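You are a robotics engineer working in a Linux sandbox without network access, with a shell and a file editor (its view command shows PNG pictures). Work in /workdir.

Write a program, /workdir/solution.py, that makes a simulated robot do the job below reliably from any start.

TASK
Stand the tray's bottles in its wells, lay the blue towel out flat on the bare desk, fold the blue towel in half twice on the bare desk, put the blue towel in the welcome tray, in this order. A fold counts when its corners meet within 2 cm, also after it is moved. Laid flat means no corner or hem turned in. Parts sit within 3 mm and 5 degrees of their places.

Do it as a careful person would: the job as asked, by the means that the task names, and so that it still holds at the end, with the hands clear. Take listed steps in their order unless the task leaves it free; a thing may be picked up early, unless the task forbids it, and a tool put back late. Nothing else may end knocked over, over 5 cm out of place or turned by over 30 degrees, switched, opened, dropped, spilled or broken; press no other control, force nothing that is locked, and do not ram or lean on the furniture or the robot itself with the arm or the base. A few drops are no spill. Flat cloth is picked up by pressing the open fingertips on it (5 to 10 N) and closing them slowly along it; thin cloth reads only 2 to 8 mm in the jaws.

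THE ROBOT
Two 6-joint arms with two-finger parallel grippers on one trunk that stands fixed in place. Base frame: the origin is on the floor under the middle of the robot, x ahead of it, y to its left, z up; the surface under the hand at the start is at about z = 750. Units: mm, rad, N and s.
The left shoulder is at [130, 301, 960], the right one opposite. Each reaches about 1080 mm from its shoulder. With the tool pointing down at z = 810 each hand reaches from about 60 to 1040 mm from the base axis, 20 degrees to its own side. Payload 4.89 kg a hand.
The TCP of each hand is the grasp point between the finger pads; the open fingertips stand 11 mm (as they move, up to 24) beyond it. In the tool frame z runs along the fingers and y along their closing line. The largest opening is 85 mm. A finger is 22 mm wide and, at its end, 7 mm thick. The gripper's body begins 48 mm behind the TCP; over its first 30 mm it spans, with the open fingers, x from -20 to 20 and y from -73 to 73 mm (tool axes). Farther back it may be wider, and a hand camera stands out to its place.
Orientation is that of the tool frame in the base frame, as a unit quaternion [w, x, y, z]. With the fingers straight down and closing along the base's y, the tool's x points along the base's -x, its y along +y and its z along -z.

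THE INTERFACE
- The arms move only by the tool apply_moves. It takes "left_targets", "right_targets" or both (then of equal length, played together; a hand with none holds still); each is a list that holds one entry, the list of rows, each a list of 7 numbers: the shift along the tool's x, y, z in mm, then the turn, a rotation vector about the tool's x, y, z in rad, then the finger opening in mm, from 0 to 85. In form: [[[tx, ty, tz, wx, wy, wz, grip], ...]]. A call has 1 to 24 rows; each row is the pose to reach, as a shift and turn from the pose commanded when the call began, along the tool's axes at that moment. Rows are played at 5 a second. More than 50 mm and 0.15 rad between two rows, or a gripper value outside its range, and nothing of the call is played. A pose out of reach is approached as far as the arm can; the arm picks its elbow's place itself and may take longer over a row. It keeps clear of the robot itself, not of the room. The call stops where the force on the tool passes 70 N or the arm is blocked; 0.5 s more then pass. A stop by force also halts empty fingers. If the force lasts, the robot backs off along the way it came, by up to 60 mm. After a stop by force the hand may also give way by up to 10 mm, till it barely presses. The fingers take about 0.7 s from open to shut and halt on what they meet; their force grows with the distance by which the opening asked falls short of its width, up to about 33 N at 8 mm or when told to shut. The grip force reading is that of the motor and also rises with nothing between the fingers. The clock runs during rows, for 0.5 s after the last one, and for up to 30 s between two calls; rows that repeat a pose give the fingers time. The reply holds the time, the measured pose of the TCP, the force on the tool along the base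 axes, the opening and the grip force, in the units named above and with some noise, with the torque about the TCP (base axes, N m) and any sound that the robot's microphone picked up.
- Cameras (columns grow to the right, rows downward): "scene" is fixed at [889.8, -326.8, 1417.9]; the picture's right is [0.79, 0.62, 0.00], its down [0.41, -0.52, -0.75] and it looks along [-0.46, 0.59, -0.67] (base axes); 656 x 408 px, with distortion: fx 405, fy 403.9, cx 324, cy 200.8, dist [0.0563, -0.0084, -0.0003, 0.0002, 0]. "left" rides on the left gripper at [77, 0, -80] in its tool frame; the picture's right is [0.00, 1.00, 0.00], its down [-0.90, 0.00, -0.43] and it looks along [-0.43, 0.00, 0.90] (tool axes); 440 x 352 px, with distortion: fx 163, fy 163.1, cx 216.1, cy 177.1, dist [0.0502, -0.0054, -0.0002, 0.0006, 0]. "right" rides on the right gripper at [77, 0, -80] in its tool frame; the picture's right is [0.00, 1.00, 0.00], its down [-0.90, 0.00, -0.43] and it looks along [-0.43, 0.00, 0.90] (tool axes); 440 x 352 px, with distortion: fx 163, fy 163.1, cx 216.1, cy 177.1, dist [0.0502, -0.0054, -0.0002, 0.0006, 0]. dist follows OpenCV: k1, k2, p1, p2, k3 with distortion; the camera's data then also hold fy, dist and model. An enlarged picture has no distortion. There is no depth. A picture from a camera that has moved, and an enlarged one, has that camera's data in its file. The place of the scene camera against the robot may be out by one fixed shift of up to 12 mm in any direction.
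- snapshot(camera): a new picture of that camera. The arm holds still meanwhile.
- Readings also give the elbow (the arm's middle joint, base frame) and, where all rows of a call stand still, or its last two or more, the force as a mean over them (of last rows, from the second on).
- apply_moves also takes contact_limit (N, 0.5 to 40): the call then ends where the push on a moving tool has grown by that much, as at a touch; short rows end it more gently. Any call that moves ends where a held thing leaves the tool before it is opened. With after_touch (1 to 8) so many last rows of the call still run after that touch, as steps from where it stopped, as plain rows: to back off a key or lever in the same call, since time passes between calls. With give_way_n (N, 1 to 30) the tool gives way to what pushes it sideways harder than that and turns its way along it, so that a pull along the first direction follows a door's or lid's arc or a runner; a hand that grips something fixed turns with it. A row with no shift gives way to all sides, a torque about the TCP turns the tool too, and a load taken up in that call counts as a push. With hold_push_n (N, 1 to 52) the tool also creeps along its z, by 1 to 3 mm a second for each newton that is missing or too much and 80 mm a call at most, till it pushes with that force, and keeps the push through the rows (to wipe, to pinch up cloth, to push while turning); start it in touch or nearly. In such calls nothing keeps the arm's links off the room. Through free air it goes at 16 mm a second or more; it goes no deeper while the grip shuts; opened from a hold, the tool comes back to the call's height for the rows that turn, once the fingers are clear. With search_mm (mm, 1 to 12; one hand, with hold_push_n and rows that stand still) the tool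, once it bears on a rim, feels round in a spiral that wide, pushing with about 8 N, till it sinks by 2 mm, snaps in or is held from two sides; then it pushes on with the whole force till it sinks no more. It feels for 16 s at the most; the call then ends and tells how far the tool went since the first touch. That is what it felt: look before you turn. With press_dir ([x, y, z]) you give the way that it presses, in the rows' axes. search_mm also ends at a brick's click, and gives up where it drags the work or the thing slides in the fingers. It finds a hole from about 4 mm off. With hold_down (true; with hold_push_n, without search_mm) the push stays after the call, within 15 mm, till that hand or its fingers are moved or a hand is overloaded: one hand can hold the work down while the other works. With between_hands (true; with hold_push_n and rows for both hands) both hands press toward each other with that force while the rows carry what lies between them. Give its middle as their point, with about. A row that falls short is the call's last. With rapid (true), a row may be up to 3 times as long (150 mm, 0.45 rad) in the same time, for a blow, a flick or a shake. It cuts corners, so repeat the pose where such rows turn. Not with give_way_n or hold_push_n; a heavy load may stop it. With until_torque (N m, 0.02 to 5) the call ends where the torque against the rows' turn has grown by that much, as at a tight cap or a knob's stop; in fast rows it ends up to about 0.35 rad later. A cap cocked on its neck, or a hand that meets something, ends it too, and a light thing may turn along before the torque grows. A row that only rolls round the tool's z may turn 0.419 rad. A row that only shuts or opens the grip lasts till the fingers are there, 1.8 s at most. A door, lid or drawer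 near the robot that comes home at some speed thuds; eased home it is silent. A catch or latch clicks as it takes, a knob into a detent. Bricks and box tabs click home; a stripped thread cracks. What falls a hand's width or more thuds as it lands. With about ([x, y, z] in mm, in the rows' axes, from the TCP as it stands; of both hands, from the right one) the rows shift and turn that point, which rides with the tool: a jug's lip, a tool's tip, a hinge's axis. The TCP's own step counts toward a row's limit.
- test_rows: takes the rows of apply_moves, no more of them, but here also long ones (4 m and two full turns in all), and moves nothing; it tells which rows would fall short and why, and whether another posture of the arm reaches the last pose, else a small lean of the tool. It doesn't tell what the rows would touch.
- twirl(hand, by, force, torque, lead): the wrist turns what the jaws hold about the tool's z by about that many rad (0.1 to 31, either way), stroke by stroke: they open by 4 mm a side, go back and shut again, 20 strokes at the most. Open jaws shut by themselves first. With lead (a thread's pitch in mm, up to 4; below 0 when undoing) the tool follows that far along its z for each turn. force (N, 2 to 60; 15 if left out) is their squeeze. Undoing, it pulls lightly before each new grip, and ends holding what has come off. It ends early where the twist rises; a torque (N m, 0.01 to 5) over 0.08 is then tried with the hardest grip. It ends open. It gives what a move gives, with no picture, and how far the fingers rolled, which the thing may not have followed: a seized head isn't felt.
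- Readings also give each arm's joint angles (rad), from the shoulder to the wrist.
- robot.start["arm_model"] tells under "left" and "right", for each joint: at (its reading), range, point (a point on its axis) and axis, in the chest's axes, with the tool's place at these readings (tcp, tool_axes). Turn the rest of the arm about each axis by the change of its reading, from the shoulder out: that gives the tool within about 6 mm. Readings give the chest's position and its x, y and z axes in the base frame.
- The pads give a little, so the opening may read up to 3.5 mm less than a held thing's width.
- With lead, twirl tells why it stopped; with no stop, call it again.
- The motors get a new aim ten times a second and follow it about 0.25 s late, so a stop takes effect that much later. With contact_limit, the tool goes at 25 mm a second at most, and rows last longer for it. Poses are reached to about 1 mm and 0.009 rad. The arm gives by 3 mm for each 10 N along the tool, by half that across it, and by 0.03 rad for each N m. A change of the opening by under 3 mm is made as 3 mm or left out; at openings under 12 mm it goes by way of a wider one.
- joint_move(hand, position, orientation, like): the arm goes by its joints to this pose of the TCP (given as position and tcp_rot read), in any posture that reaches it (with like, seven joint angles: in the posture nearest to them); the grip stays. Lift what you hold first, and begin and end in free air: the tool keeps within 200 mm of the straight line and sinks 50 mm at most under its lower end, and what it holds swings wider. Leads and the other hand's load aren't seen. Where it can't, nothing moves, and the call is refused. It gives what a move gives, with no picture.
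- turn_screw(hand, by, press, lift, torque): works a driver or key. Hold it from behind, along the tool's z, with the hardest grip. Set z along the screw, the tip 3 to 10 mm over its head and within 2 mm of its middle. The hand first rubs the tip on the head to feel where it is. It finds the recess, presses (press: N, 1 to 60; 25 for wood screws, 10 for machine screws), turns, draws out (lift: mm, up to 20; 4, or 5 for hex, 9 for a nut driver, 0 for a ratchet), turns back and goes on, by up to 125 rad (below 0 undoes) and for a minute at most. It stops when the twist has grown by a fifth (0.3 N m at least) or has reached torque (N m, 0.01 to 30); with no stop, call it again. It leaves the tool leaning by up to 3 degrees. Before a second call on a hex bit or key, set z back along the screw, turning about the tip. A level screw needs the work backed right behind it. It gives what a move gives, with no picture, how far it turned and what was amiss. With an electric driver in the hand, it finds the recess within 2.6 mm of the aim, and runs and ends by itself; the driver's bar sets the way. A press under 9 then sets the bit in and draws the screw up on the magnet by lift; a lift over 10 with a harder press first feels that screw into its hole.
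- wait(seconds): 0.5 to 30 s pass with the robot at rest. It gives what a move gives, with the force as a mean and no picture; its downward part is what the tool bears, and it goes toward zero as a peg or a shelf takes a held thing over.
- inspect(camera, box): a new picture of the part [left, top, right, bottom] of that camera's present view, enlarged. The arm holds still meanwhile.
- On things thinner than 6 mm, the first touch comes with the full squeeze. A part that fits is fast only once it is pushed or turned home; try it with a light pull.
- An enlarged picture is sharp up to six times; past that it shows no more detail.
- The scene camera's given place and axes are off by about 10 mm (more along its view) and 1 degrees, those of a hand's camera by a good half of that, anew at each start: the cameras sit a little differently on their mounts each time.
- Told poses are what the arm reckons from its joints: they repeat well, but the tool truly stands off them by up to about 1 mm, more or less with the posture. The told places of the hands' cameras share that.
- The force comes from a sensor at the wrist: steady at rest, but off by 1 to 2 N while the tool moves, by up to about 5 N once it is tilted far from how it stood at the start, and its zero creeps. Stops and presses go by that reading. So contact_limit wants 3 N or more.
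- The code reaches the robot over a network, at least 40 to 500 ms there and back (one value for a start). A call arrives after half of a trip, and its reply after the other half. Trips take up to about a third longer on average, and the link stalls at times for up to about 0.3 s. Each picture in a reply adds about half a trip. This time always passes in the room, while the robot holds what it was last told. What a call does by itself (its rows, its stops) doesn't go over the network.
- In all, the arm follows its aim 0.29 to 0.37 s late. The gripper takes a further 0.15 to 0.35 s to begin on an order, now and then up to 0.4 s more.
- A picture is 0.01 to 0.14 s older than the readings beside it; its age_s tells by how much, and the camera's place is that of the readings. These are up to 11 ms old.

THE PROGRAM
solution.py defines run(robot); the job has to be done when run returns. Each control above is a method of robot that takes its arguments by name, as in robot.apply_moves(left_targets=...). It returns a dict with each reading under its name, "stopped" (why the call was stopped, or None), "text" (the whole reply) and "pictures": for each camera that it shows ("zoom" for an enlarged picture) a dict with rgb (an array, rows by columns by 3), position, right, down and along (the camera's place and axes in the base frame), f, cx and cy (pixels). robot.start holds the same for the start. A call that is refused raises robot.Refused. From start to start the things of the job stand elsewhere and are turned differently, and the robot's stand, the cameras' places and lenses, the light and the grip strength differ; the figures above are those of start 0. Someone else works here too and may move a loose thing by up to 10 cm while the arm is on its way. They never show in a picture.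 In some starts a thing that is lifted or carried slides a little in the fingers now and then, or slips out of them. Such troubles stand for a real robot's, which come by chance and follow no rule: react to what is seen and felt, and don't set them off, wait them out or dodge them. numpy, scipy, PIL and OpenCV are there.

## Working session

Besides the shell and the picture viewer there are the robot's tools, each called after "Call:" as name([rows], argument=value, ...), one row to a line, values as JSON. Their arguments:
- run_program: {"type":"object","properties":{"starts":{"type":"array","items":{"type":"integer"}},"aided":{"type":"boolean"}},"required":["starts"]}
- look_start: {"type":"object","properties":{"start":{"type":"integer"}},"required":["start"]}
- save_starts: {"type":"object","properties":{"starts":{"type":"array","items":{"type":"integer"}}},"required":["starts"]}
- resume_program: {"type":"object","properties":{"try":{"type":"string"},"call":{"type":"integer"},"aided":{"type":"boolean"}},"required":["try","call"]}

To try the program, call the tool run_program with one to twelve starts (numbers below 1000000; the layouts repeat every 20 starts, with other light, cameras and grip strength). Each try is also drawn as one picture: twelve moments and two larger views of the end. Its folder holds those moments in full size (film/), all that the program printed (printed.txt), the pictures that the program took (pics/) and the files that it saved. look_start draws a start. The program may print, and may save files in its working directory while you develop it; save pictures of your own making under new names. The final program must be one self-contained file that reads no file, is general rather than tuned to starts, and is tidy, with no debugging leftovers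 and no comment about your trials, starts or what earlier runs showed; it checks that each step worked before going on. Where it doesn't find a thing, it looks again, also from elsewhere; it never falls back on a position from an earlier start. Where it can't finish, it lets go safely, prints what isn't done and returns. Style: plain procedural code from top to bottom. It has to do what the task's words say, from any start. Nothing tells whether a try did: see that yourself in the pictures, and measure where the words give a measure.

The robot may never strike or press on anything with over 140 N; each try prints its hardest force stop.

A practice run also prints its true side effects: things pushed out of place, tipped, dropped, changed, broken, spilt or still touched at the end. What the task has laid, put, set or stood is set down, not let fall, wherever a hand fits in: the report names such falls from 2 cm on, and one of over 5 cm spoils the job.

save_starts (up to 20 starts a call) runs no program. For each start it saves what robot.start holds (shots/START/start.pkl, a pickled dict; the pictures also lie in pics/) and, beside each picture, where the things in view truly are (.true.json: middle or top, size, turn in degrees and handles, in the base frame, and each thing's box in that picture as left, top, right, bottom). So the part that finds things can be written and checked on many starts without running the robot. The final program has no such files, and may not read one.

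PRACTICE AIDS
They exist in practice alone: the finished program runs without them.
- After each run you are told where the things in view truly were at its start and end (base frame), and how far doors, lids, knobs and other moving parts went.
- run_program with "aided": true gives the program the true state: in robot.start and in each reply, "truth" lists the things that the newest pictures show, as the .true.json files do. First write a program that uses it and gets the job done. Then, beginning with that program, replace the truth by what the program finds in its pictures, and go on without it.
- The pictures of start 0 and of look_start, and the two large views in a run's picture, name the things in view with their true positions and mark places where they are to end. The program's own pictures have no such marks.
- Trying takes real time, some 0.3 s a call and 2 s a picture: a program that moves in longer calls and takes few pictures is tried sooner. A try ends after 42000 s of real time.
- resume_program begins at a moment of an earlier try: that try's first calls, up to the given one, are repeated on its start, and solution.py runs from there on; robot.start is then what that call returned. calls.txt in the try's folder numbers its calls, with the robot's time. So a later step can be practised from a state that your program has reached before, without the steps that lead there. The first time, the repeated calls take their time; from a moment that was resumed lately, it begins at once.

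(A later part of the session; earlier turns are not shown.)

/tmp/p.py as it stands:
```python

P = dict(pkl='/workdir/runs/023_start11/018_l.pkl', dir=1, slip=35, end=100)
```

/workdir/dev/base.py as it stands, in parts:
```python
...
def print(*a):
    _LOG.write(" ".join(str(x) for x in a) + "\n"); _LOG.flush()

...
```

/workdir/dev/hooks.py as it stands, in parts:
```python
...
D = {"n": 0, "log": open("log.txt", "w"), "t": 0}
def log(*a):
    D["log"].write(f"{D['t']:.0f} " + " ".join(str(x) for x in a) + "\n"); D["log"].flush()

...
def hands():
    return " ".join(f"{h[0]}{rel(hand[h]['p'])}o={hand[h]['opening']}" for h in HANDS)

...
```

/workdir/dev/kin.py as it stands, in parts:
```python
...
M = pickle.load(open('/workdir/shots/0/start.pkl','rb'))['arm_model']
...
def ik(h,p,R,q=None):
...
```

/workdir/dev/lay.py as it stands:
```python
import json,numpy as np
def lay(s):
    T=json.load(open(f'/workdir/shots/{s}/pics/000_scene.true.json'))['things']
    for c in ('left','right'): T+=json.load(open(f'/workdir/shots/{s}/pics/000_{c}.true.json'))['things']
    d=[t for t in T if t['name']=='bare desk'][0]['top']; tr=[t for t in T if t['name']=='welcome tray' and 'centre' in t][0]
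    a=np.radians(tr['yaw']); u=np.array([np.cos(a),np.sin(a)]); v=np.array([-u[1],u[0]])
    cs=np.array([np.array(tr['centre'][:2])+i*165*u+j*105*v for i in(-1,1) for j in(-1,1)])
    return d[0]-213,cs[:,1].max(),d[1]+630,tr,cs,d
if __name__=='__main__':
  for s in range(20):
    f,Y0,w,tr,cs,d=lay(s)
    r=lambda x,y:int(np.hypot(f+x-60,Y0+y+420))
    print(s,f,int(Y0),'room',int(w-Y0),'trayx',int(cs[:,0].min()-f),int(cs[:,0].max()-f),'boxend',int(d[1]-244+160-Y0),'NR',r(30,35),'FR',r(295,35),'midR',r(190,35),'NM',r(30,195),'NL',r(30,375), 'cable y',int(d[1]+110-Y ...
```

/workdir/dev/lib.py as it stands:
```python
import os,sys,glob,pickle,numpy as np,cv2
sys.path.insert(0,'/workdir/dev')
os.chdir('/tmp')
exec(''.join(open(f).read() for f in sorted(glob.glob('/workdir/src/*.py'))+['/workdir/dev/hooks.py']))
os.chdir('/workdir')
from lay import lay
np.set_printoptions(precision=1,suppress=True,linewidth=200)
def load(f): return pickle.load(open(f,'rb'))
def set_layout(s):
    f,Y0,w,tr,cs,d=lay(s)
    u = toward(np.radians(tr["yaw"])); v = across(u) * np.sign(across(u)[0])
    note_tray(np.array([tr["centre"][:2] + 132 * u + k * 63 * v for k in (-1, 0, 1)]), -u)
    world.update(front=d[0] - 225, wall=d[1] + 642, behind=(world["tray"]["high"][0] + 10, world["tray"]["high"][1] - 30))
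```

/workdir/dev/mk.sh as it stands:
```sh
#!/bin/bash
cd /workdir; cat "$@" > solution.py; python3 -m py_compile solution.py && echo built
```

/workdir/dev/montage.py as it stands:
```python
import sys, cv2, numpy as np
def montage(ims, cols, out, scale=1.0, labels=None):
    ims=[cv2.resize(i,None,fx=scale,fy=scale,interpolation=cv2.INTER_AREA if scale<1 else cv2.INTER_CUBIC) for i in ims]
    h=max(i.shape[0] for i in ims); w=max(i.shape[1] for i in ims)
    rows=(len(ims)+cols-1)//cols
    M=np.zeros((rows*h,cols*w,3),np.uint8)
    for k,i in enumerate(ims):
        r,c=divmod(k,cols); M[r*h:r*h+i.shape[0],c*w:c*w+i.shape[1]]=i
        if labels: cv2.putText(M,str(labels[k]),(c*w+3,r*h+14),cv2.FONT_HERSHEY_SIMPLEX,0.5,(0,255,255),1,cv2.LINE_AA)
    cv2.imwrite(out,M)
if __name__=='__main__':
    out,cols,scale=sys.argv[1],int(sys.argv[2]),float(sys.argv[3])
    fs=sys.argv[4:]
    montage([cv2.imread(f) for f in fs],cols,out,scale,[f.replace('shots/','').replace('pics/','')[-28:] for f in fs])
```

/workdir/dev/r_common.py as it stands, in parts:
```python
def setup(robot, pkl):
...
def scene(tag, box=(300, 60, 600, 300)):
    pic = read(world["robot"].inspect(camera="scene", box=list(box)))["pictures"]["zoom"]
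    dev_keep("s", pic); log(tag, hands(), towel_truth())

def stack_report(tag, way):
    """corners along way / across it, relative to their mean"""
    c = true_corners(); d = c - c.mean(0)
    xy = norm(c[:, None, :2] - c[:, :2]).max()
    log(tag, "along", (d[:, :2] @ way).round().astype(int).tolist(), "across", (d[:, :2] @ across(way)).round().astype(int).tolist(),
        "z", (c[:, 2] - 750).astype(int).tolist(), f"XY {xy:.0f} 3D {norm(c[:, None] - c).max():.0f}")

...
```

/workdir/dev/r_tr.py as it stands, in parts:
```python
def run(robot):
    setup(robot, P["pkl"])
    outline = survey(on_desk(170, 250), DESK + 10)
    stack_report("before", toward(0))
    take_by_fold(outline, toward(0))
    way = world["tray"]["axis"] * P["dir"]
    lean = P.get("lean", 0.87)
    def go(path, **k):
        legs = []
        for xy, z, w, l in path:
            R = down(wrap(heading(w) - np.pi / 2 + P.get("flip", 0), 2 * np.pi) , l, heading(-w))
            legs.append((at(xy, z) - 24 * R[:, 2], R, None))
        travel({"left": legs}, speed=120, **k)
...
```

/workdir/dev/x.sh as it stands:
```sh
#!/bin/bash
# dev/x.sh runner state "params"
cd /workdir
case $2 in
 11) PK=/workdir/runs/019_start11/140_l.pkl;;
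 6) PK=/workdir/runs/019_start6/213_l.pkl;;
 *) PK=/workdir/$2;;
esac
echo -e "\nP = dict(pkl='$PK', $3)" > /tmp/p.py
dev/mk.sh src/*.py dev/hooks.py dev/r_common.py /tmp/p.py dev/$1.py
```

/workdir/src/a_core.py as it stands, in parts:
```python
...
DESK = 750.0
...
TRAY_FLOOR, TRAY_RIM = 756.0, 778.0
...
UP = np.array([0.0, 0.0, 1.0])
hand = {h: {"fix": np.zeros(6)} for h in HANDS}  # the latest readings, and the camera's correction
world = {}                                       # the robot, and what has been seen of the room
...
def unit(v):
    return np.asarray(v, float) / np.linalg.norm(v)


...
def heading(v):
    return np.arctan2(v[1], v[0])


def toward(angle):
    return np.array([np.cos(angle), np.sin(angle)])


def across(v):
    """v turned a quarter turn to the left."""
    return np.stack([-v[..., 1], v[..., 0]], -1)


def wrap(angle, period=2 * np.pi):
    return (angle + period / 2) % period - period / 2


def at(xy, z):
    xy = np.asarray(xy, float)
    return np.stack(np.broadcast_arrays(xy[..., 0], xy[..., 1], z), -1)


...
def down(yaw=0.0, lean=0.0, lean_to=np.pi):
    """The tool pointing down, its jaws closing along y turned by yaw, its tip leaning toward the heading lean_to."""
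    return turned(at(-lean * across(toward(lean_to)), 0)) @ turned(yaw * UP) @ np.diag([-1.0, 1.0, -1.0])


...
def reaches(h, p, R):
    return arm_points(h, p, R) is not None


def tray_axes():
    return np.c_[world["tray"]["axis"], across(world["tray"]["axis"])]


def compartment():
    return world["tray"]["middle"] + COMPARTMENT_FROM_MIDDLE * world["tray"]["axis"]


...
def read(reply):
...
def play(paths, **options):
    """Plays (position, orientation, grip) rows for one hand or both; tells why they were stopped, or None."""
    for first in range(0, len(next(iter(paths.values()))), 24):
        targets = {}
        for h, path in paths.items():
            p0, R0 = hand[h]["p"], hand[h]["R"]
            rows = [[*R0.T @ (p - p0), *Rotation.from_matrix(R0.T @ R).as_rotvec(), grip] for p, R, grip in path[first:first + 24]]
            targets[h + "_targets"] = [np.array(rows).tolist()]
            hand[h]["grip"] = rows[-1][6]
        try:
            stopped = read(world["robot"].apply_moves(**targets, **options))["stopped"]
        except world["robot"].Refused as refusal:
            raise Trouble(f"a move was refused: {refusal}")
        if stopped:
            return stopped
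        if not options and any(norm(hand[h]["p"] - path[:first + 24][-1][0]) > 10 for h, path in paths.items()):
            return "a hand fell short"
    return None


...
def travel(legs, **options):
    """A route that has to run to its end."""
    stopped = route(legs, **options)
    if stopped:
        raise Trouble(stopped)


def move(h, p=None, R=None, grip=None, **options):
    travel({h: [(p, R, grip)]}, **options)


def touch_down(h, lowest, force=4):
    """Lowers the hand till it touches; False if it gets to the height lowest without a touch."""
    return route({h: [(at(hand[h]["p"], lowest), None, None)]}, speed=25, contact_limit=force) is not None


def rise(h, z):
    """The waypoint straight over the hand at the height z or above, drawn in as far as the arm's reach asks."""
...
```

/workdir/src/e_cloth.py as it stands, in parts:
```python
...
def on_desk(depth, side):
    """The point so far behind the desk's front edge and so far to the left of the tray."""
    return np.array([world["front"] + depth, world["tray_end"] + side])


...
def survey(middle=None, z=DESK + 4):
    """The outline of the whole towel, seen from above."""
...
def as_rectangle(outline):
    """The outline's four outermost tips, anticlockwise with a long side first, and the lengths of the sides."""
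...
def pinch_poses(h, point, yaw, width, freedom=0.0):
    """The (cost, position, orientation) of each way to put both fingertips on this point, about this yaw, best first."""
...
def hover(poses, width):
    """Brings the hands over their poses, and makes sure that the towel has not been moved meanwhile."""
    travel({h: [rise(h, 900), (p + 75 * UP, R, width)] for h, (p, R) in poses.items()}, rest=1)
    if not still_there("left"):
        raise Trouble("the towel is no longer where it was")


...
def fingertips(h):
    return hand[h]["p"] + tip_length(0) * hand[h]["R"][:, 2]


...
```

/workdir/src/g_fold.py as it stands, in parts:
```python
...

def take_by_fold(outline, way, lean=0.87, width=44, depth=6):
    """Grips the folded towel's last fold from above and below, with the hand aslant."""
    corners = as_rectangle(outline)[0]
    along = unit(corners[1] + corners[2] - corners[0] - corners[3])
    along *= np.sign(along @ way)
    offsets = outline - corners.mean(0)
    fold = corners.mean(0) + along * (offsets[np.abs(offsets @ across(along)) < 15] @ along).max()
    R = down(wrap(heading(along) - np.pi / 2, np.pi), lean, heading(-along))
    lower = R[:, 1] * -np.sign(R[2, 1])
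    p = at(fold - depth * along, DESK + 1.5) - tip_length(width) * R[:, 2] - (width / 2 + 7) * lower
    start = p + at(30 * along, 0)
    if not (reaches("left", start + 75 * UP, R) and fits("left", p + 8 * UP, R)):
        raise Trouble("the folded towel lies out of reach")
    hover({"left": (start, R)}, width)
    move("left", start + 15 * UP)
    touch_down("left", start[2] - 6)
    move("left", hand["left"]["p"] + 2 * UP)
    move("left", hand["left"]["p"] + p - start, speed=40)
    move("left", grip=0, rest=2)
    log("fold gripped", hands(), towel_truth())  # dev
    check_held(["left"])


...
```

View /workdir/start0/pics/000_scene.png

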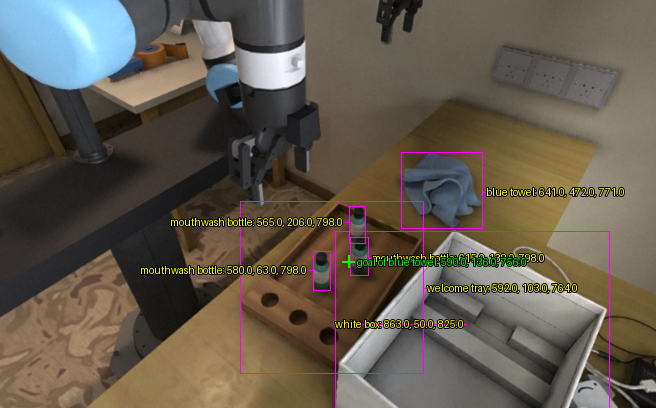

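Call:
resume_program(try="023_start11", call=158, aided=true)

```text
start 11: the program crashed; ended at 387 s after 11 calls; force stops 0; side effects: wel towel is still touched; picture: runs/025_start11/film.png
truly, at the start (base frame, mm): welcome tray middle [497.0, -68.0, 764.0], turned -94.0 degrees; mouthwash bottle middle [484.0, 38.0, 798.0], turned -94.0 degrees; mouthwash bottle middle [524.0, -37.0, 798.0], turned -94.0 degrees; mouthwash bottle middle [479.0, -106.0, 798.0], turned -94.0 degrees; blue towel middle [510.0, 312.0, 770.0], its own corners [[518.0, 358.0, 753.0], [584.0, 251.0, 754.0], [512.0, 190.0, 762.0], [403.0, 392.0, 753.0]], 31% lying open; bare desk top [565.0, 144.0, 750.0], turned -90.0 degrees; welcome tray top [499.0, -35.0, 756.0], turned -94.0 degrees; white box middle [762.0, -100.0, 825.0], turned -93.0 degrees; thick USB cable middle [870.0, 116.0, 759.0]
truly, at the end (base frame, mm): welcome tray middle [497.0, -68.0, 764.0], turned -94.0 degrees; mouthwash bottle middle [424.0, -196.0, 798.0], turned -102.0 degrees; mouthwash bottle middle [488.0, -201.0, 798.0], turned -86.0 degrees; mouthwash bottle middle [551.0, -205.0, 798.0], turned -99.0 degrees; blue towel middle [483.0, -71.0, 966.0], its own corners [[416.0, -55.0, 874.0], [431.0, -43.0, 865.0], [431.0, -22.0, 868.0], [406.0, -56.0, 893.0]], 9% lying open; bare desk top [565.0, 144.0, 750.0], turned -90.0 degrees; welcome tray top [499.0, -35.0, 756.0], turned -94.0 degrees; white box middle [762.0, -100.0, 825.0], turned -93.0 degrees
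Traceback (most recent call last):
  File "solution.py", line 1246, in run
    go([(start, DESK + 300, way, lean), (start, TRAY_FLOOR + 215 + P.get("up", 0), way, lean)], rest=3)
    ~~^^^^^^^^^^^^^^^^^^^^^^^^^^^^^^^^^^^^^^^^^^^^^^^^^^^^^^^^^^^^^^^^^^^^^^^^^^^^^^^^^^^^^^^^^^^^^^^^^
  File "solution.py", line 1238, in go
    travel({"left": legs}, speed=120, **k)
    ~~~~~~^^^^^^^^^^^^^^^^^^^^^^^^^^^^^^^^
  File "solution.py", line 192, in travel
    raise Trouble(stopped)
<run_path>.Trouble: a hand fell short
```

```bash
cd /workdir; cat runs/025_start11/log.txt | cut -c1-220; ls runs/025_start11 runs/025_start11/film; tail -12 runs/025_start11/calls.txt
```

```text
366 survey 30 open 0.25 top 782 [[83,331,764],[87,320,758],[94,334,753],[85,336,768]] SPREAD 19
366 before along [-4, 0, 7, -2] across [1, -10, 4, 6] z [14, 8, 3, 18] XY 16 3D 19
370 still [0. 0.]
378 fold gripped l[273,253,788]o=8.4 r[119,-580,1041]o=85.2 open 0.25 top 786 [[83,331,764],[87,320,758],[94,334,753],[86,335,768]] SPREAD 18
runs/025_start11:
002_l.pkl
004_l.pkl
calls.txt
film
film.png
log.txt
pics
printed.txt
solution.py

runs/025_start11/film:
00_327s.png
01_327s.png
02_348s.png
03_348s.png
04_348s.png
05_366s.png
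06_366s.png
07_386s.png
08_386s.png
09_386s.png
10_387s.png
11_387s.png
158 364.2 s inspect
159 365.8 s apply_moves
160 365.9 s inspect
161 369.9 s apply_moves
162 370.1 s inspect
163 371.5 s apply_moves
164 373.5 s apply_moves
165 374.5 s apply_moves
166 376.2 s apply_moves
167 378.3 s apply_moves
168 382.0 s apply_moves
169 386.4 s apply_moves
```

View /workdir/runs/025_start11/film.png

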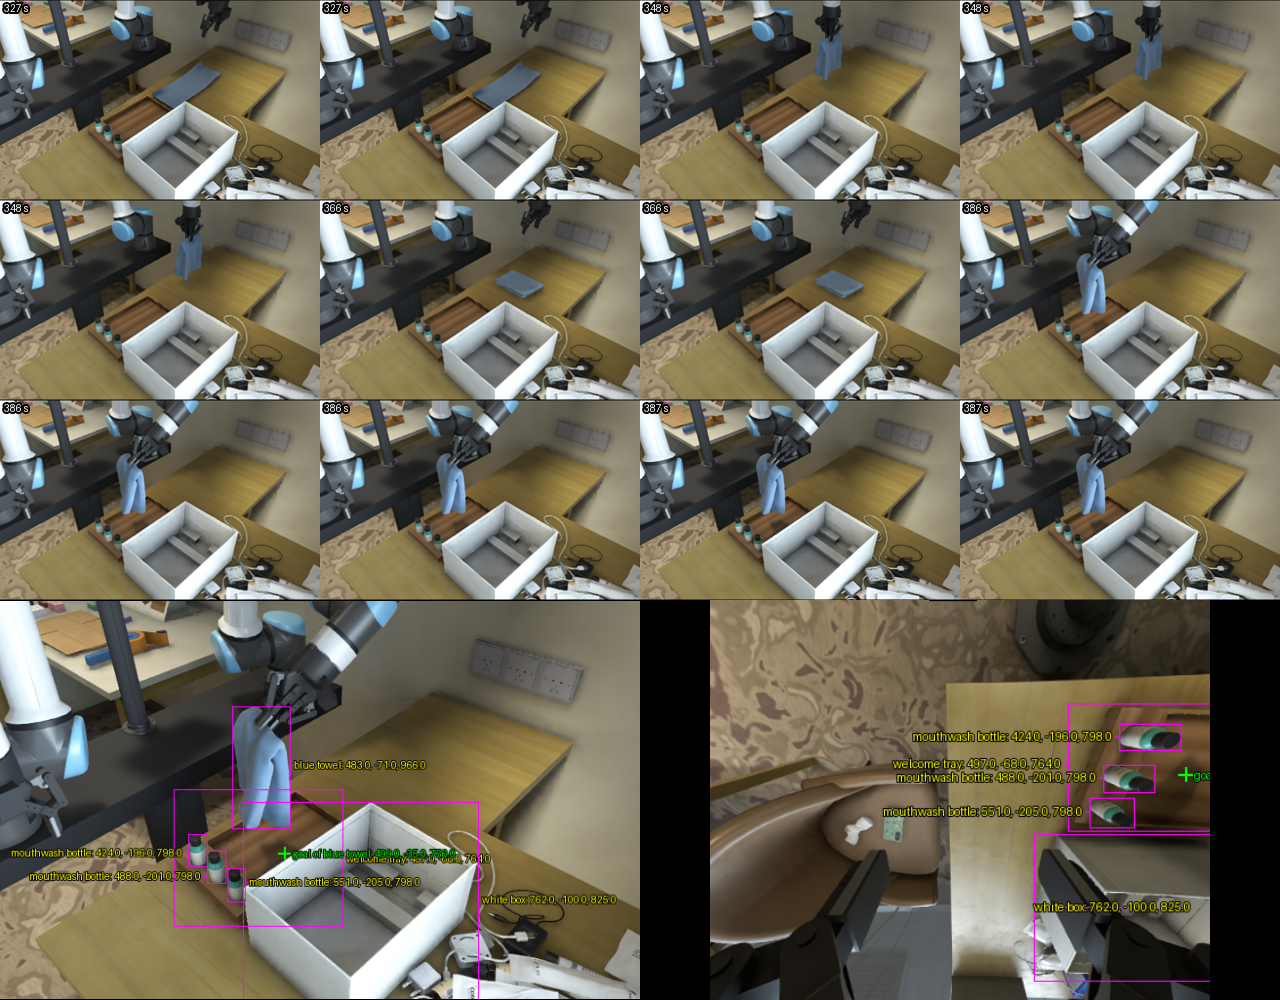

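```bash
cd /workdir; cat > /tmp/k.py <<'E'
exec(open('/workdir/dev/lib.py').read())
import kin
pic,tr,hd,w=load('runs/025_start11/004_l.pkl'); world.update(w)
way=world['tray']['axis']; print(way, compartment(), world['front'], world['tray_end'])
print([kin.M['left']['range'][i] for i in kin.IDX])
R=down(heading(way)-np.pi/2,0.87,heading(-way))
for y in (300,100,0,-80,-155):
    p=np.array([490,y,1050])-24*R[:,2]
    q,e,er=kin.ik('left',p,R); print(y,np.round(q,2).tolist(),round(e,1),round(er,2),reaches('left',p,R))
E
python3 /tmp/k.py; cat runs/025_start11/printed.txt | head; ls runs/025_start11/pics | tail -3
```

```text
[0.1 1. ] [499.6 -38.4] 340.3070869286939 100.5109477483206
[[-2.96706, 2.96706], [-1.65806, 1.95477], [0.03491, 2.86234], [-1.15192, 4.76475], [-2.96706, 2.96706], [-3.05433, 3.05433]]
300 [-0.49, -0.07, 1.92, 1.3, 0.86, -0.77] 0.0 0.0 True
100 [-0.04, -0.05, 2.02, 1.84, 0.71, -0.17] 0.0 0.0 True
0 [0.18, 0.06, 1.97, 2.17, 0.71, 0.17] 0.0 0.0 True
-80 [0.34, 0.18, 1.88, 2.37, 0.74, 0.4] 0.0 0.0 True
-155 [0.46, 0.3, 1.76, 2.49, 0.79, 0.57] 0.0 0.0 True
Traceback (most recent call last):
  File "solution.py", line 1246, in run
    go([(start, DESK + 300, way, lean), (start, TRAY_FLOOR + 215 + P.get("up", 0), way, lean)], rest=3)
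    ~~^^^^^^^^^^^^^^^^^^^^^^^^^^^^^^^^^^^^^^^^^^^^^^^^^^^^^^^^^^^^^^^^^^^^^^^^^^^^^^^^^^^^^^^^^^^^^^^^^
  File "solution.py", line 1238, in go
    travel({"left": legs}, speed=120, **k)
198_zoom.png
201_zoom.json
201_zoom.png
```

```bash
cd /workdir; python3 - <<'E'
s=open('src/a_core.py').read()
s=s.replace('''            return "a hand fell short"''','''            log("SHORT", hands(), D["last"]["text"][:500].replace("\\n", " | "))  # dev
            return "a hand fell short"''')
open('src/a_core.py','w').write(s)
E
dev/x.sh r_tr runs/023_start11/018_l.pkl "dir=1, slip=35, end=100"
```

```text
built
```

Call:
resume_program(try="023_start11", call=158, aided=true)

```text
start 11: the program crashed; ended at 386 s after 11 calls; force stops 0; side effects: wel towel is still touched; picture: runs/026_start11/film.png
truly, at the start (base frame, mm): welcome tray middle [497.0, -68.0, 764.0], turned -94.0 degrees; mouthwash bottle middle [484.0, 38.0, 798.0], turned -94.0 degrees; mouthwash bottle middle [524.0, -37.0, 798.0], turned -94.0 degrees; mouthwash bottle middle [479.0, -106.0, 798.0], turned -94.0 degrees; blue towel middle [510.0, 312.0, 770.0], its own corners [[518.0, 358.0, 753.0], [584.0, 251.0, 754.0], [512.0, 190.0, 762.0], [403.0, 392.0, 753.0]], 31% lying open; bare desk top [565.0, 144.0, 750.0], turned -90.0 degrees; welcome tray top [499.0, -35.0, 756.0], turned -94.0 degrees; white box middle [762.0, -100.0, 825.0], turned -93.0 degrees; thick USB cable middle [870.0, 116.0, 759.0]
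truly, at the end (base frame, mm): welcome tray middle [497.0, -68.0, 764.0], turned -94.0 degrees; mouthwash bottle middle [424.0, -196.0, 798.0], turned -102.0 degrees; mouthwash bottle middle [488.0, -201.0, 798.0], turned -86.0 degrees; mouthwash bottle middle [551.0, -205.0, 798.0], turned -99.0 degrees; blue towel middle [481.0, -71.0, 965.0], its own corners [[415.0, -59.0, 873.0], [424.0, -46.0, 866.0], [419.0, -26.0, 869.0], [404.0, -63.0, 891.0]], 9% lying open; bare desk top [565.0, 144.0, 750.0], turned -90.0 degrees; welcome tray top [499.0, -35.0, 756.0], turned -94.0 degrees; white box middle [762.0, -100.0, 825.0], turned -93.0 degrees
Traceback (most recent call last):
  File "solution.py", line 1247, in run
    go([(start, DESK + 300, way, lean), (start, TRAY_FLOOR + 215 + P.get("up", 0), way, lean)], rest=3)
    ~~^^^^^^^^^^^^^^^^^^^^^^^^^^^^^^^^^^^^^^^^^^^^^^^^^^^^^^^^^^^^^^^^^^^^^^^^^^^^^^^^^^^^^^^^^^^^^^^^^
  File "solution.py", line 1239, in go
    travel({"left": legs}, speed=120, **k)
    ~~~~~~^^^^^^^^^^^^^^^^^^^^^^^^^^^^^^^^
  File "solution.py", line 193, in travel
    raise Trouble(stopped)
<run_path>.Trouble: a hand fell short
```

```bash
cd /workdir; cat runs/026_start11/log.txt | cut -c1-700
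```

```text
366 survey 30 open 0.25 top 782 [[83,331,764],[87,320,758],[94,334,753],[85,336,768]] SPREAD 19
366 before along [-4, 0, 7, -2] across [1, -10, 4, 6] z [14, 8, 3, 18] XY 16 3D 19
370 still [0. 0.]
378 fold gripped l[273,254,788]o=8.4 r[119,-580,1041]o=85.2 open 0.25 top 785 [[83,331,764],[87,320,758],[94,334,753],[87,335,768]] SPREAD 18
386 SHORT l[151,-148,1065]o=8.0 r[119,-580,1041]o=85.2 t: 386.4 | left_position: [491.5, -47.2, 1064.8] | left_tcp_rot: [0.414, 0.893, -0.162, -0.074] | left_force: [1.2, 0.6, 0.3] | left_wrist_torque: [0.0, -0.01, -0.2] | left_opening: 8.0 | left_gripper_force: 43.8 | left_joint angles: [0.3, 0.23, 0.0, 1.721, 1.887, 0.703, 3.053] | left_elbow: [151.0, 384.0, 1373.9] | left hand out of reach, approached as far as the arm can: row 18 (row 18: joint 6 at its end (1 is at the shoulder); short by 22.0 mm and 0.07 rad) | right_position: [459.3, -479.5, 1040.6] | right_tcp_ro
```

```bash
cd /workdir; python3 - <<'E'
s=open('src/g_fold.py').read()
s=s.replace("def take_by_fold(outline, way, lean=0.87, width=44, depth=6):","def take_by_fold(outline, way, roll=-np.pi / 2, lean=0.87, width=44, depth=6):")
s=s.replace("R = down(wrap(heading(along) - np.pi / 2, np.pi), lean, heading(-along))","R = down(heading(along) + roll, lean, heading(-along))")
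open('src/g_fold.py','w').write(s)
s=open('dev/r_tr.py').read()
s=s.replace("take_by_fold(outline, toward(0))","take_by_fold(outline, toward(0), -P['dir'] * np.pi / 2)")
open('dev/r_tr.py','w').write(s)
E
dev/x.sh r_tr runs/023_start11/018_l.pkl "dir=1, slip=35, end=100"
```

```text
built
```

Call:
resume_program(try="023_start11", call=158, aided=true)

```text
start 11: the program ran to its end; ended at 402 s after 20 calls; force stops 0; side effects: none; picture: runs/027_start11/film.png
truly, at the start (base frame, mm): welcome tray middle [497.0, -68.0, 764.0], turned -94.0 degrees; mouthwash bottle middle [484.0, 38.0, 798.0], turned -94.0 degrees; mouthwash bottle middle [524.0, -37.0, 798.0], turned -94.0 degrees; mouthwash bottle middle [479.0, -106.0, 798.0], turned -94.0 degrees; blue towel middle [510.0, 312.0, 770.0], its own corners [[518.0, 358.0, 753.0], [584.0, 251.0, 754.0], [512.0, 190.0, 762.0], [403.0, 392.0, 753.0]], 31% lying open; bare desk top [565.0, 144.0, 750.0], turned -90.0 degrees; welcome tray top [499.0, -35.0, 756.0], turned -94.0 degrees; white box middle [762.0, -100.0, 825.0], turned -93.0 degrees; thick USB cable middle [870.0, 116.0, 759.0]
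truly, at the end (base frame, mm): welcome tray middle [497.0, -63.0, 764.0], turned -94.0 degrees; mouthwash bottle middle [424.0, -191.0, 798.0], turned -102.0 degrees; mouthwash bottle middle [487.0, -196.0, 798.0], turned -87.0 degrees; mouthwash bottle middle [551.0, -200.0, 798.0], turned -99.0 degrees; blue towel middle [502.0, -15.0, 768.0], its own corners [[425.0, -107.0, 772.0], [430.0, -106.0, 763.0], [410.0, -91.0, 759.0], [426.0, -100.0, 777.0]], 27% lying open; bare desk top [565.0, 144.0, 750.0], turned -90.0 degrees; welcome tray top [499.0, -30.0, 756.0], turned -94.0 degrees; white box middle [762.0, -100.0, 825.0], turned -93.0 degrees
```

```bash
cd /workdir; cat runs/027_start11/log.txt | cut -c1-400; ls runs/027_start11/*.pkl; cat dev/mp.py
```

```text
366 survey 30 open 0.25 top 782 [[83,331,764],[87,320,758],[94,334,753],[85,336,768]] SPREAD 19
366 before along [-4, 0, 7, -2] across [1, -10, 4, 6] z [14, 8, 3, 18] XY 16 3D 19
370 still [0. 0.]
378 fold gripped l[273,253,788]o=8.4 r[119,-580,1041]o=85.2 open 0.25 top 786 [[83,331,764],[87,320,758],[94,334,753],[86,335,768]] SPREAD 18
389 hang l[152,-240,986]o=7.6 r[119,-580,1041]o=85.2 open 0.1 top 983 [[81,-273,794],[90,-257,785],[85,-233,787],[74,-272,813]] SPREAD 48
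389 hang along [-14, 2, 26, -14] across [1, -7, -1, 8] z [44, 35, 37, 63] XY 41 3D 48
393 laid l[168,-21,794]o=7.6 r[119,-580,1041]o=85.2 open 0.26 top 793 [[85,-214,772],[90,-213,763],[70,-198,759],[86,-207,777]] SPREAD 26
393 laid along [-6, -4, 9, 1] across [-3, -8, 13, -3] z [22, 13, 9, 27] XY 25 3D 26
401 survey 25 open 0.27 top 792 [[85,-208,772],[90,-207,763],[70,-192,759],[86,-201,777]] SPREAD 26
401 RESULT along [-6, -4, 9, 1] across [-3, -8, 13, -3] z [22, 13, 9, 27] XY 25 3D 26
401 {'pkl': '/workdir/runs/023_start11/018_l.pkl', 'dir': 1, 'slip': 35, 'end': 100, 'flip': 0} [177. 127. 207. 119.] [[-77.0, -51.0], [100.0, -58.0], [133.0, 64.0], [-74.0, 68.0]]
runs/027_start11/002_l.pkl
runs/027_start11/004_l.pkl
runs/027_start11/013_s.pkl
runs/027_start11/015_s.pkl
runs/027_start11/020_l.pkl
import sys,pickle,cv2,glob
sys.path.insert(0,'/workdir/dev')
from montage import montage
out,cols,scale=sys.argv[1],int(sys.argv[2]),float(sys.argv[3])
ims=[];lab=[]
for f in sys.argv[4:]:
    if f.endswith('.pkl'):
        pic=pickle.load(open(f,'rb'))[0]; im=pic['rgb'][...,::-1].copy()
        if pic['down'][2]>0.3: im=im[::-1,::-1].copy()
    else: im=cv2.imread(f)
    ims.append(im); lab.append(f.split('start')[-1].replace('pics/','')[:-4])
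montage(ims,cols,out,scale,lab)
```

```bash
cd /workdir; python3 dev/mp.py view/a.png 2 0.9 runs/027_start11/{002_l,013_s,015_s,020_l}.pkl
```

```text
(no output)
```

View /workdir/view/a.png

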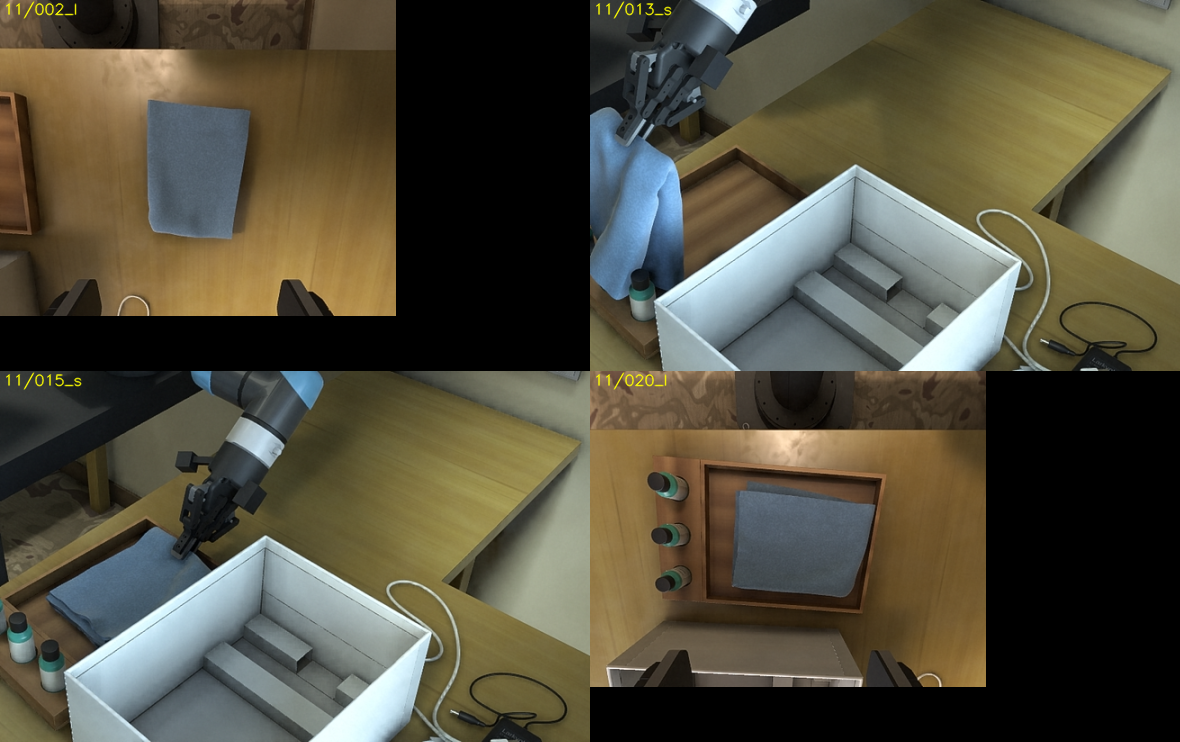

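```bash
cd /workdir; cat > dev/r_t2.py <<'E'

def stack_frame(outline, way):
    corners = as_rectangle(outline)[0]
    along = unit(corners[1] + corners[2] - corners[0] - corners[3])
    along *= np.sign(along @ way)
    offsets = outline - corners.mean(0)
    end = corners.mean(0) + along * (offsets[np.abs(offsets @ across(along)) < 15] @ along).max()
    return end, along

def run(robot):
    setup(robot, P["pkl"])
    outline = survey(on_desk(170, 250), DESK + 15)
    stack_report("before", toward(0))
    end, along = stack_frame(outline, toward(np.pi))
    g = P.get("g", 85)
    point = end - P["inset"] * along - P.get("side", 0) * across(along)
    yaw = wrap(heading(along) - np.pi) + P.get("turn", 0)
    p, R = pinch_poses("left", point, yaw, g)[0][1:]
    hover({"left": (p, R)}, g)
    move("left", p + 32 * UP)
    touch_down("left", p[2] - 10)
    log("touch", hands())
    rows = [(hand["left"]["p"], R, grip) for grip in (g, g, g, *np.linspace(g - 4, 0, 14), 0)]
    play({"left": rows}, hold_push_n=P.get("push", 8), press_dir=(-R[2]).tolist())
    scene("pinched"); stack_report("pinched", toward(0))
    tip = fingertips("left")[:2]
    def go(path, **k):
        legs = []
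        for xy, z, y in path:
            R = down(y)
            legs.append((at(xy, z) - 24 * R[:, 2], R, None))
        travel({"left": legs}, speed=120, **k)
    go([(tip - 20 * along, DESK + 90, yaw), (tip - 80 * along, DESK + 200, yaw), (tip - 90 * along, DESK + 270, yaw)], rest=3)
    scene("lifted"); stack_report("lifted", toward(0))
    way = world["tray"]["axis"] * P["dir"]
    yaw2 = yaw + wrap(heading(way) - heading(along))
    end = compartment() + P.get("end", 85) * way
    start = end - (185 + P["slip"]) * way
    go([(start, DESK + 270, yaw2), (start, TRAY_FLOOR + 215 + P.get("up", 0), yaw2)], rest=3)
    scene("hang", (200, 100, 500, 340)); stack_report("hang", way)
    go([(start + P["slip"] * 1.2 * way, TRAY_FLOOR + 165 + P.get("up", 0), yaw2), (end - 70 * way, TRAY_FLOOR + 85, yaw2), (end, TRAY_FLOOR + 22 + P.get("up", 0), yaw2)])
    scene("laid", (200, 100, 500, 340)); stack_report("laid", way)
    move("left", grip=g, rest=3)
    travel({"left": [rise("left", 950)]}, speed=100)
    outline = survey(compartment(), TRAY_FLOOR + 10)
    stack_report("RESULT", way)
    log(P, as_rectangle(outline)[1].round(), ((as_rectangle(outline)[0] - compartment()) @ tray_axes()).round().tolist())
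E
dev/x.sh r_t2 runs/023_start11/018_l.pkl "dir=-1, slip=35, end=85, inset=18"
```

```text
built
```

Call:
resume_program(try="023_start11", call=158, aided=true)

```text
start 11: the program ran to its end; ended at 400 s after 18 calls; force stops 0; side effects: none; picture: runs/028_start11/film.png
truly, at the start (base frame, mm): welcome tray middle [497.0, -68.0, 764.0], turned -94.0 degrees; mouthwash bottle middle [484.0, 38.0, 798.0], turned -94.0 degrees; mouthwash bottle middle [524.0, -37.0, 798.0], turned -94.0 degrees; mouthwash bottle middle [479.0, -106.0, 798.0], turned -94.0 degrees; blue towel middle [510.0, 312.0, 770.0], its own corners [[518.0, 358.0, 753.0], [584.0, 251.0, 754.0], [512.0, 190.0, 762.0], [403.0, 392.0, 753.0]], 31% lying open; bare desk top [565.0, 144.0, 750.0], turned -90.0 degrees; welcome tray top [499.0, -35.0, 756.0], turned -94.0 degrees; white box middle [762.0, -100.0, 825.0], turned -93.0 degrees; thick USB cable middle [870.0, 116.0, 759.0]
truly, at the end (base frame, mm): welcome tray middle [497.0, -68.0, 764.0], turned -94.0 degrees; mouthwash bottle middle [424.0, -196.0, 798.0], turned -102.0 degrees; mouthwash bottle middle [488.0, -201.0, 798.0], turned -86.0 degrees; mouthwash bottle middle [551.0, -205.0, 798.0], turned -99.0 degrees; blue towel middle [503.0, -44.0, 777.0], its own corners [[468.0, -139.0, 759.0], [475.0, -122.0, 759.0], [492.0, -91.0, 759.0], [452.0, -138.0, 759.0]], 21% lying open; bare desk top [565.0, 144.0, 750.0], turned -90.0 degrees; welcome tray top [499.0, -35.0, 756.0], turned -94.0 degrees; white box middle [762.0, -100.0, 825.0], turned -93.0 degrees
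```

```bash
cd /workdir; cat runs/028_start11/log.txt | cut -c1-300; python3 dev/mp.py view/a.png 3 0.8 runs/028_start11/*_s.pkl $(ls runs/028_start11/*_l.pkl | tail -1)
```

```text
366 survey 29 open 0.25 top 782 [[83,331,764],[87,320,758],[94,334,753],[85,336,768]] SPREAD 19
366 before along [-4, 0, 7, -2] across [1, -10, 4, 6] z [14, 8, 3, 18] XY 16 3D 19
368 still [0. 0.]
372 touch l[95,261,775]o=85.6 r[119,-580,1040]o=85.2
377 pinched l[96,261,787]o=15.9 r[119,-580,1041]o=85.2 open 0.2 top 802 [[81,293,766],[85,286,755],[91,299,753],[83,295,773]] SPREAD 22
377 pinched along [-4, 0, 6, -2] across [0, -7, 6, 2] z [16, 5, 3, 23] XY 14 3D 22
382 lifted l[186,257,1040]o=15.6 r[119,-580,1041]o=85.2 open 0.11 top 1054 [[171,278,985],[176,267,983],[183,259,965],[172,283,987]] SPREAD 34
382 lifted along [-4, 0, 8, -4] across [6, -5, -13, 11] z [235, 233, 215, 237] XY 26 3D 34
386 hang l[169,-5,995]o=15.2 r[119,-580,1041]o=85.2 open 0.1 top 1006 [[146,-18,940],[158,-13,937],[163,-11,919],[140,-18,942]] SPREAD 33
386 hang along [3, -2, -5, 4] across [-6, 6, 11, -12] z [190, 187, 169, 192] XY 24 3D 33
390 laid l[155,-224,802]o=15.2 r[119,-580,1041]o=85.2 open 0.19 top 814 [[126,-238,760],[136,-223,758],[153,-193,758],[118,-239,763]] SPREAD 58
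390 laid along [15, 0, -32, 17] across [-6, 3, 18, -14] z [10, 8, 8, 13] XY 58 3D 58
399 survey 16 open 0.21 top 816 [[128,-240,759],[135,-223,759],[152,-192,759],[112,-239,759]] SPREAD 62
399 RESULT along [17, -1, -33, 17] across [-3, 3, 18, -19] z [9, 9, 9, 9] XY 62 3D 62
399 {'pkl': '/workdir/runs/023_start11/018_l.pkl', 'dir': -1, 'slip': 35, 'end': 85, 'inset': 18} [196. 134. 220.  27.] [[-112.0, -28.0], [80.0, -68.0], [95.0, 65.0], [-115.0, -1.0]]
```

View /workdir/view/a.png

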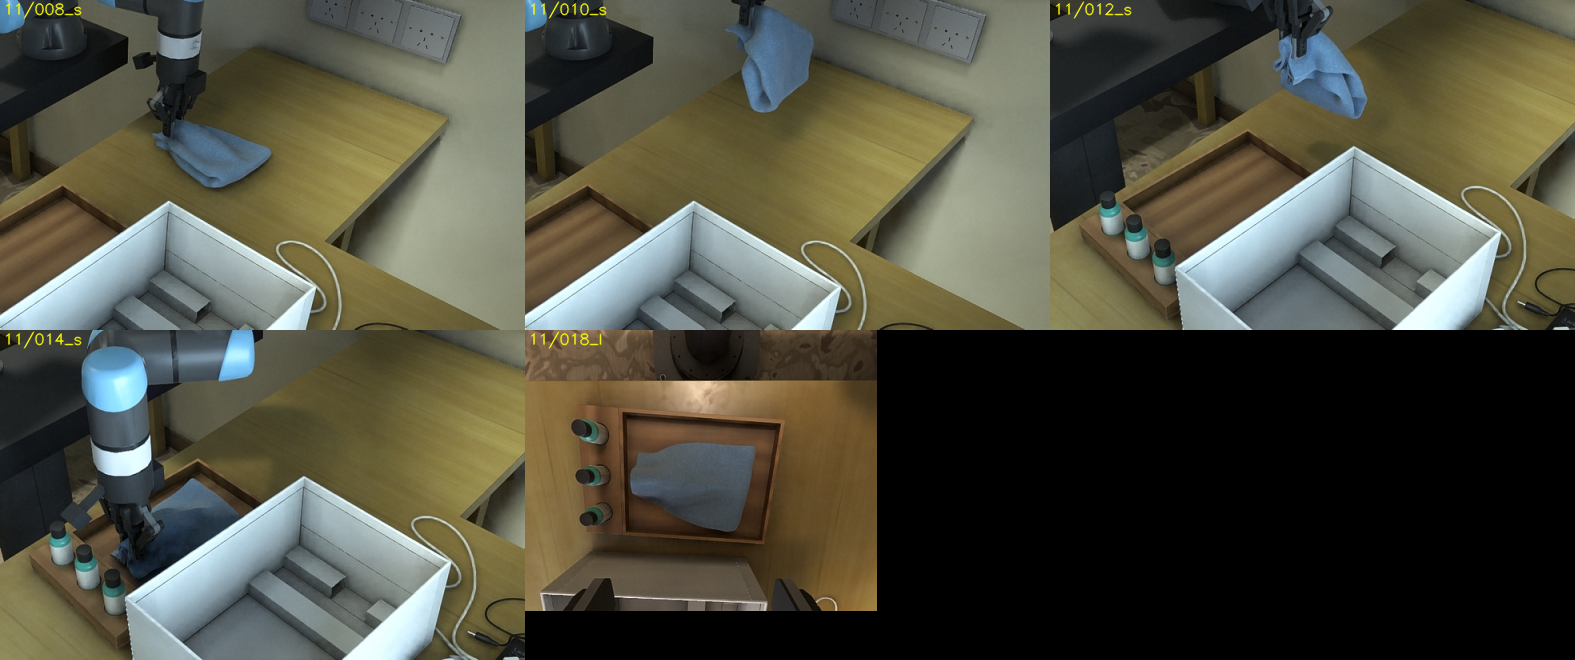

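```bash
cd /workdir; python3 - <<'E'
s=open('dev/r_t2.py').read()
s=s.replace('''    move("left", grip=g, rest=3)
''','''    touch_down("left", 760)
    R = hand["left"]["R"]
    play({"left": [(hand["left"]["p"], R, grip) for grip in (0, 0, *np.linspace(20, g, 10), g)]}, hold_push_n=5)
    scene("opened", (200, 100, 500, 340)); stack_report("opened", way)
''')
open('dev/r_t2.py','w').write(s)
E
dev/x.sh r_t2 runs/023_start11/018_l.pkl "dir=-1, slip=35, end=62, inset=48, g=80, turn=-np.pi/2, side=-20"; python3 dev/lay.py
```

```text
built
0 452.0 274 room 649 trayx 23 256 boxend -64 NR 843 FR 1002 midR 933 NM 984 NL 1150 cable y 129
1 352.0 381 room 542 trayx 28 261 boxend -171 NR 896 FR 1022 midR 965 NM 1047 NL 1220 cable y 22
2 502.0 273 room 650 trayx 7 234 boxend -63 NR 867 FR 1036 midR 964 NM 1005 NL 1167 cable y 130
3 502.0 173 room 650 trayx 28 261 boxend -63 NR 786 FR 968 midR 891 NM 919 NL 1077 cable y 130
4 452.0 219 room 654 trayx 15 230 boxend -59 NR 795 FR 962 midR 891 NM 935 NL 1099 cable y 134
5 452.0 270 room 653 trayx 20 241 boxend -60 NR 839 FR 999 midR 930 NM 980 NL 1146 cable y 133
6 502.0 323 room 650 trayx 5 248 boxend -63 NR 910 FR 1071 midR 1002 NM 1050 NL 1213 cable y 130
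7 452.0 321 room 652 trayx 24 239 boxend -61 NR 884 FR 1037 midR 970 NM 1027 NL 1193 cable y 132
8 452.0 170 room 653 trayx 24 245 boxend -60 NR 754 FR 929 midR 854 NM 891 NL 1053 cable y 133
9 502.0 277 room 646 trayx 13 250 boxend -67 NR 871 FR 1039 midR 967 NM 1009 NL 1171 cable y 126
10 502.0 208 room 565 trayx 22 255 boxend -148 NR 814 FR 991 midR 916 NM 949 NL 1109 cable y 45
11 352.0 103 room 670 trayx 28 261 boxend -43 NR 645 FR 810 midR 738 NM 787 NL 954 cable y 150
12 452.0 270 room 653 trayx 8 223 boxend -60 NR 839 FR 999 midR 930 NM 981 NL 1146 cable y 133
13 402.0 205 room 669 trayx 10 220 boxend -45 NR 757 FR 917 midR 847 NM 900 NL 1066 cable y 149
14 452.0 219 room 654 trayx 41 268 boxend -59 NR 795 FR 962 midR 890 NM 934 NL 1098 cable y 134
15 402.0 240 room 583 trayx 36 263 boxend -130 NR 788 FR 942 midR 875 NM 932 NL 1100 cable y 63
16 502.0 172 room 651 trayx 14 235 boxend -62 NR 785 FR 967 midR 890 NM 918 NL 1076 cable y 131
17 452.0 330 room 593 trayx 11 244 boxend -120 NR 892 FR 1043 midR 977 NM 1035 NL 1202 cable y 73
18 402.0 164 room 659 trayx 42 269 boxend -54 NR 722 FR 888 midR 816 NM 863 NL 1028 cable y 139
19 402.0 322 room 651 trayx 16 243 boxend -62 NR 861 FR 1004 midR 941 NM 1008 NL 1177 cable y 131
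```

Call:
resume_program(try="023_start11", call=158, aided=true)

```text
start 11: the program ran to its end; ended at 408 s after 20 calls; force stops 0; side effects: none; picture: runs/029_start11/film.png
truly, at the start (base frame, mm): welcome tray middle [497.0, -68.0, 764.0], turned -94.0 degrees; mouthwash bottle middle [484.0, 38.0, 798.0], turned -94.0 degrees; mouthwash bottle middle [524.0, -37.0, 798.0], turned -94.0 degrees; mouthwash bottle middle [479.0, -106.0, 798.0], turned -94.0 degrees; blue towel middle [510.0, 312.0, 770.0], its own corners [[518.0, 358.0, 753.0], [584.0, 251.0, 754.0], [512.0, 190.0, 762.0], [403.0, 392.0, 753.0]], 31% lying open; bare desk top [565.0, 144.0, 750.0], turned -90.0 degrees; welcome tray top [499.0, -35.0, 756.0], turned -94.0 degrees; white box middle [762.0, -100.0, 825.0], turned -93.0 degrees; thick USB cable middle [870.0, 116.0, 759.0]
truly, at the end (base frame, mm): welcome tray middle [497.0, -68.0, 764.0], turned -94.0 degrees; mouthwash bottle middle [424.0, -196.0, 798.0], turned -102.0 degrees; mouthwash bottle middle [488.0, -201.0, 798.0], turned -86.0 degrees; mouthwash bottle middle [551.0, -205.0, 798.0], turned -99.0 degrees; blue towel middle [485.0, -56.0, 771.0], its own corners [[416.0, -150.0, 759.0], [429.0, -141.0, 759.0], [413.0, -123.0, 759.0], [407.0, -145.0, 762.0]], 23% lying open; bare desk top [565.0, 144.0, 750.0], turned -90.0 degrees; welcome tray top [499.0, -35.0, 756.0], turned -94.0 degrees; white box middle [762.0, -100.0, 825.0], turned -93.0 degrees
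```

```bash
cd /workdir; cat runs/029_start11/log.txt | cut -c1-300; python3 dev/mp.py view/a.png 3 0.8 runs/029_start11/*_s.pkl $(ls runs/029_start11/*_l.pkl | tail -1)
```

```text
366 survey 29 open 0.25 top 782 [[83,331,764],[87,320,758],[94,334,753],[85,336,768]] SPREAD 19
366 before along [-4, 0, 7, -2] across [1, -10, 4, 6] z [14, 8, 3, 18] XY 16 3D 19
370 still [0. 0.]
373 touch l[124,239,776]o=80.8 r[119,-580,1040]o=85.2
378 pinched l[126,239,785]o=16.8 r[119,-580,1041]o=85.2 open 0.2 top 799 [[75,303,766],[86,294,764],[84,306,754],[78,313,771]] SPREAD 22
378 pinched along [-6, 5, 3, -3] across [-1, -10, 2, 9] z [16, 14, 4, 21] XY 21 3D 22
382 lifted l[217,237,1039]o=16.8 r[119,-580,1041]o=85.2 open 0.1 top 1053 [[178,312,1009],[187,301,1008],[192,315,999],[183,321,1015]] SPREAD 22
382 lifted along [-7, 2, 7, -2] across [0, -11, 3, 9] z [259, 258, 249, 265] XY 20 3D 22
387 hang l[169,19,996]o=15.9 r[119,-580,1041]o=85.2 open 0.09 top 1009 [[96,-18,963],[103,-8,959],[89,0,950],[88,-15,966]] SPREAD 23
387 hang along [8, -3, -10, 5] across [3, 9, -6, -6] z [213, 209, 200, 216] XY 19 3D 23
391 laid l[156,-200,801]o=15.9 r[119,-580,1040]o=85.2 open 0.2 top 815 [[86,-245,773],[93,-232,768],[76,-224,759],[78,-243,777]] SPREAD 27
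391 laid along [9, -5, -11, 7] across [3, 9, -8, -5] z [23, 18, 9, 27] XY 23 3D 27
403 opened l[156,-201,785]o=80.8 r[119,-580,1041]o=85.2 open 0.23 top 801 [[80,-250,759],[91,-241,759],[73,-224,759],[73,-245,765]] SPREAD 27
403 opened along [10, 0, -16, 5] across [1, 12, -7, -6] z [9, 9, 9, 15] XY 27 3D 27
408 survey 25 open 0.23 top 800 [[76,-251,759],[89,-242,759],[73,-224,759],[67,-246,762]] SPREAD 27
408 RESULT along [10, 0, -16, 6] across [0, 13, -4, -9] z [9, 9, 9, 12] XY 27 3D 27
408 {'pkl': '/workdir/runs/023_start11/018_l.pkl', 'dir': -1, 'slip': 35, 'end': 62, 'inset': 48, 'g': 80, 'turn': -1.5707963267948966, 'side': -20} [161. 137. 205. 121.] [[-103.0, -48.0], [58.0, -56.0], [90.0, 78.0], [-114.0, 72.0]]
```

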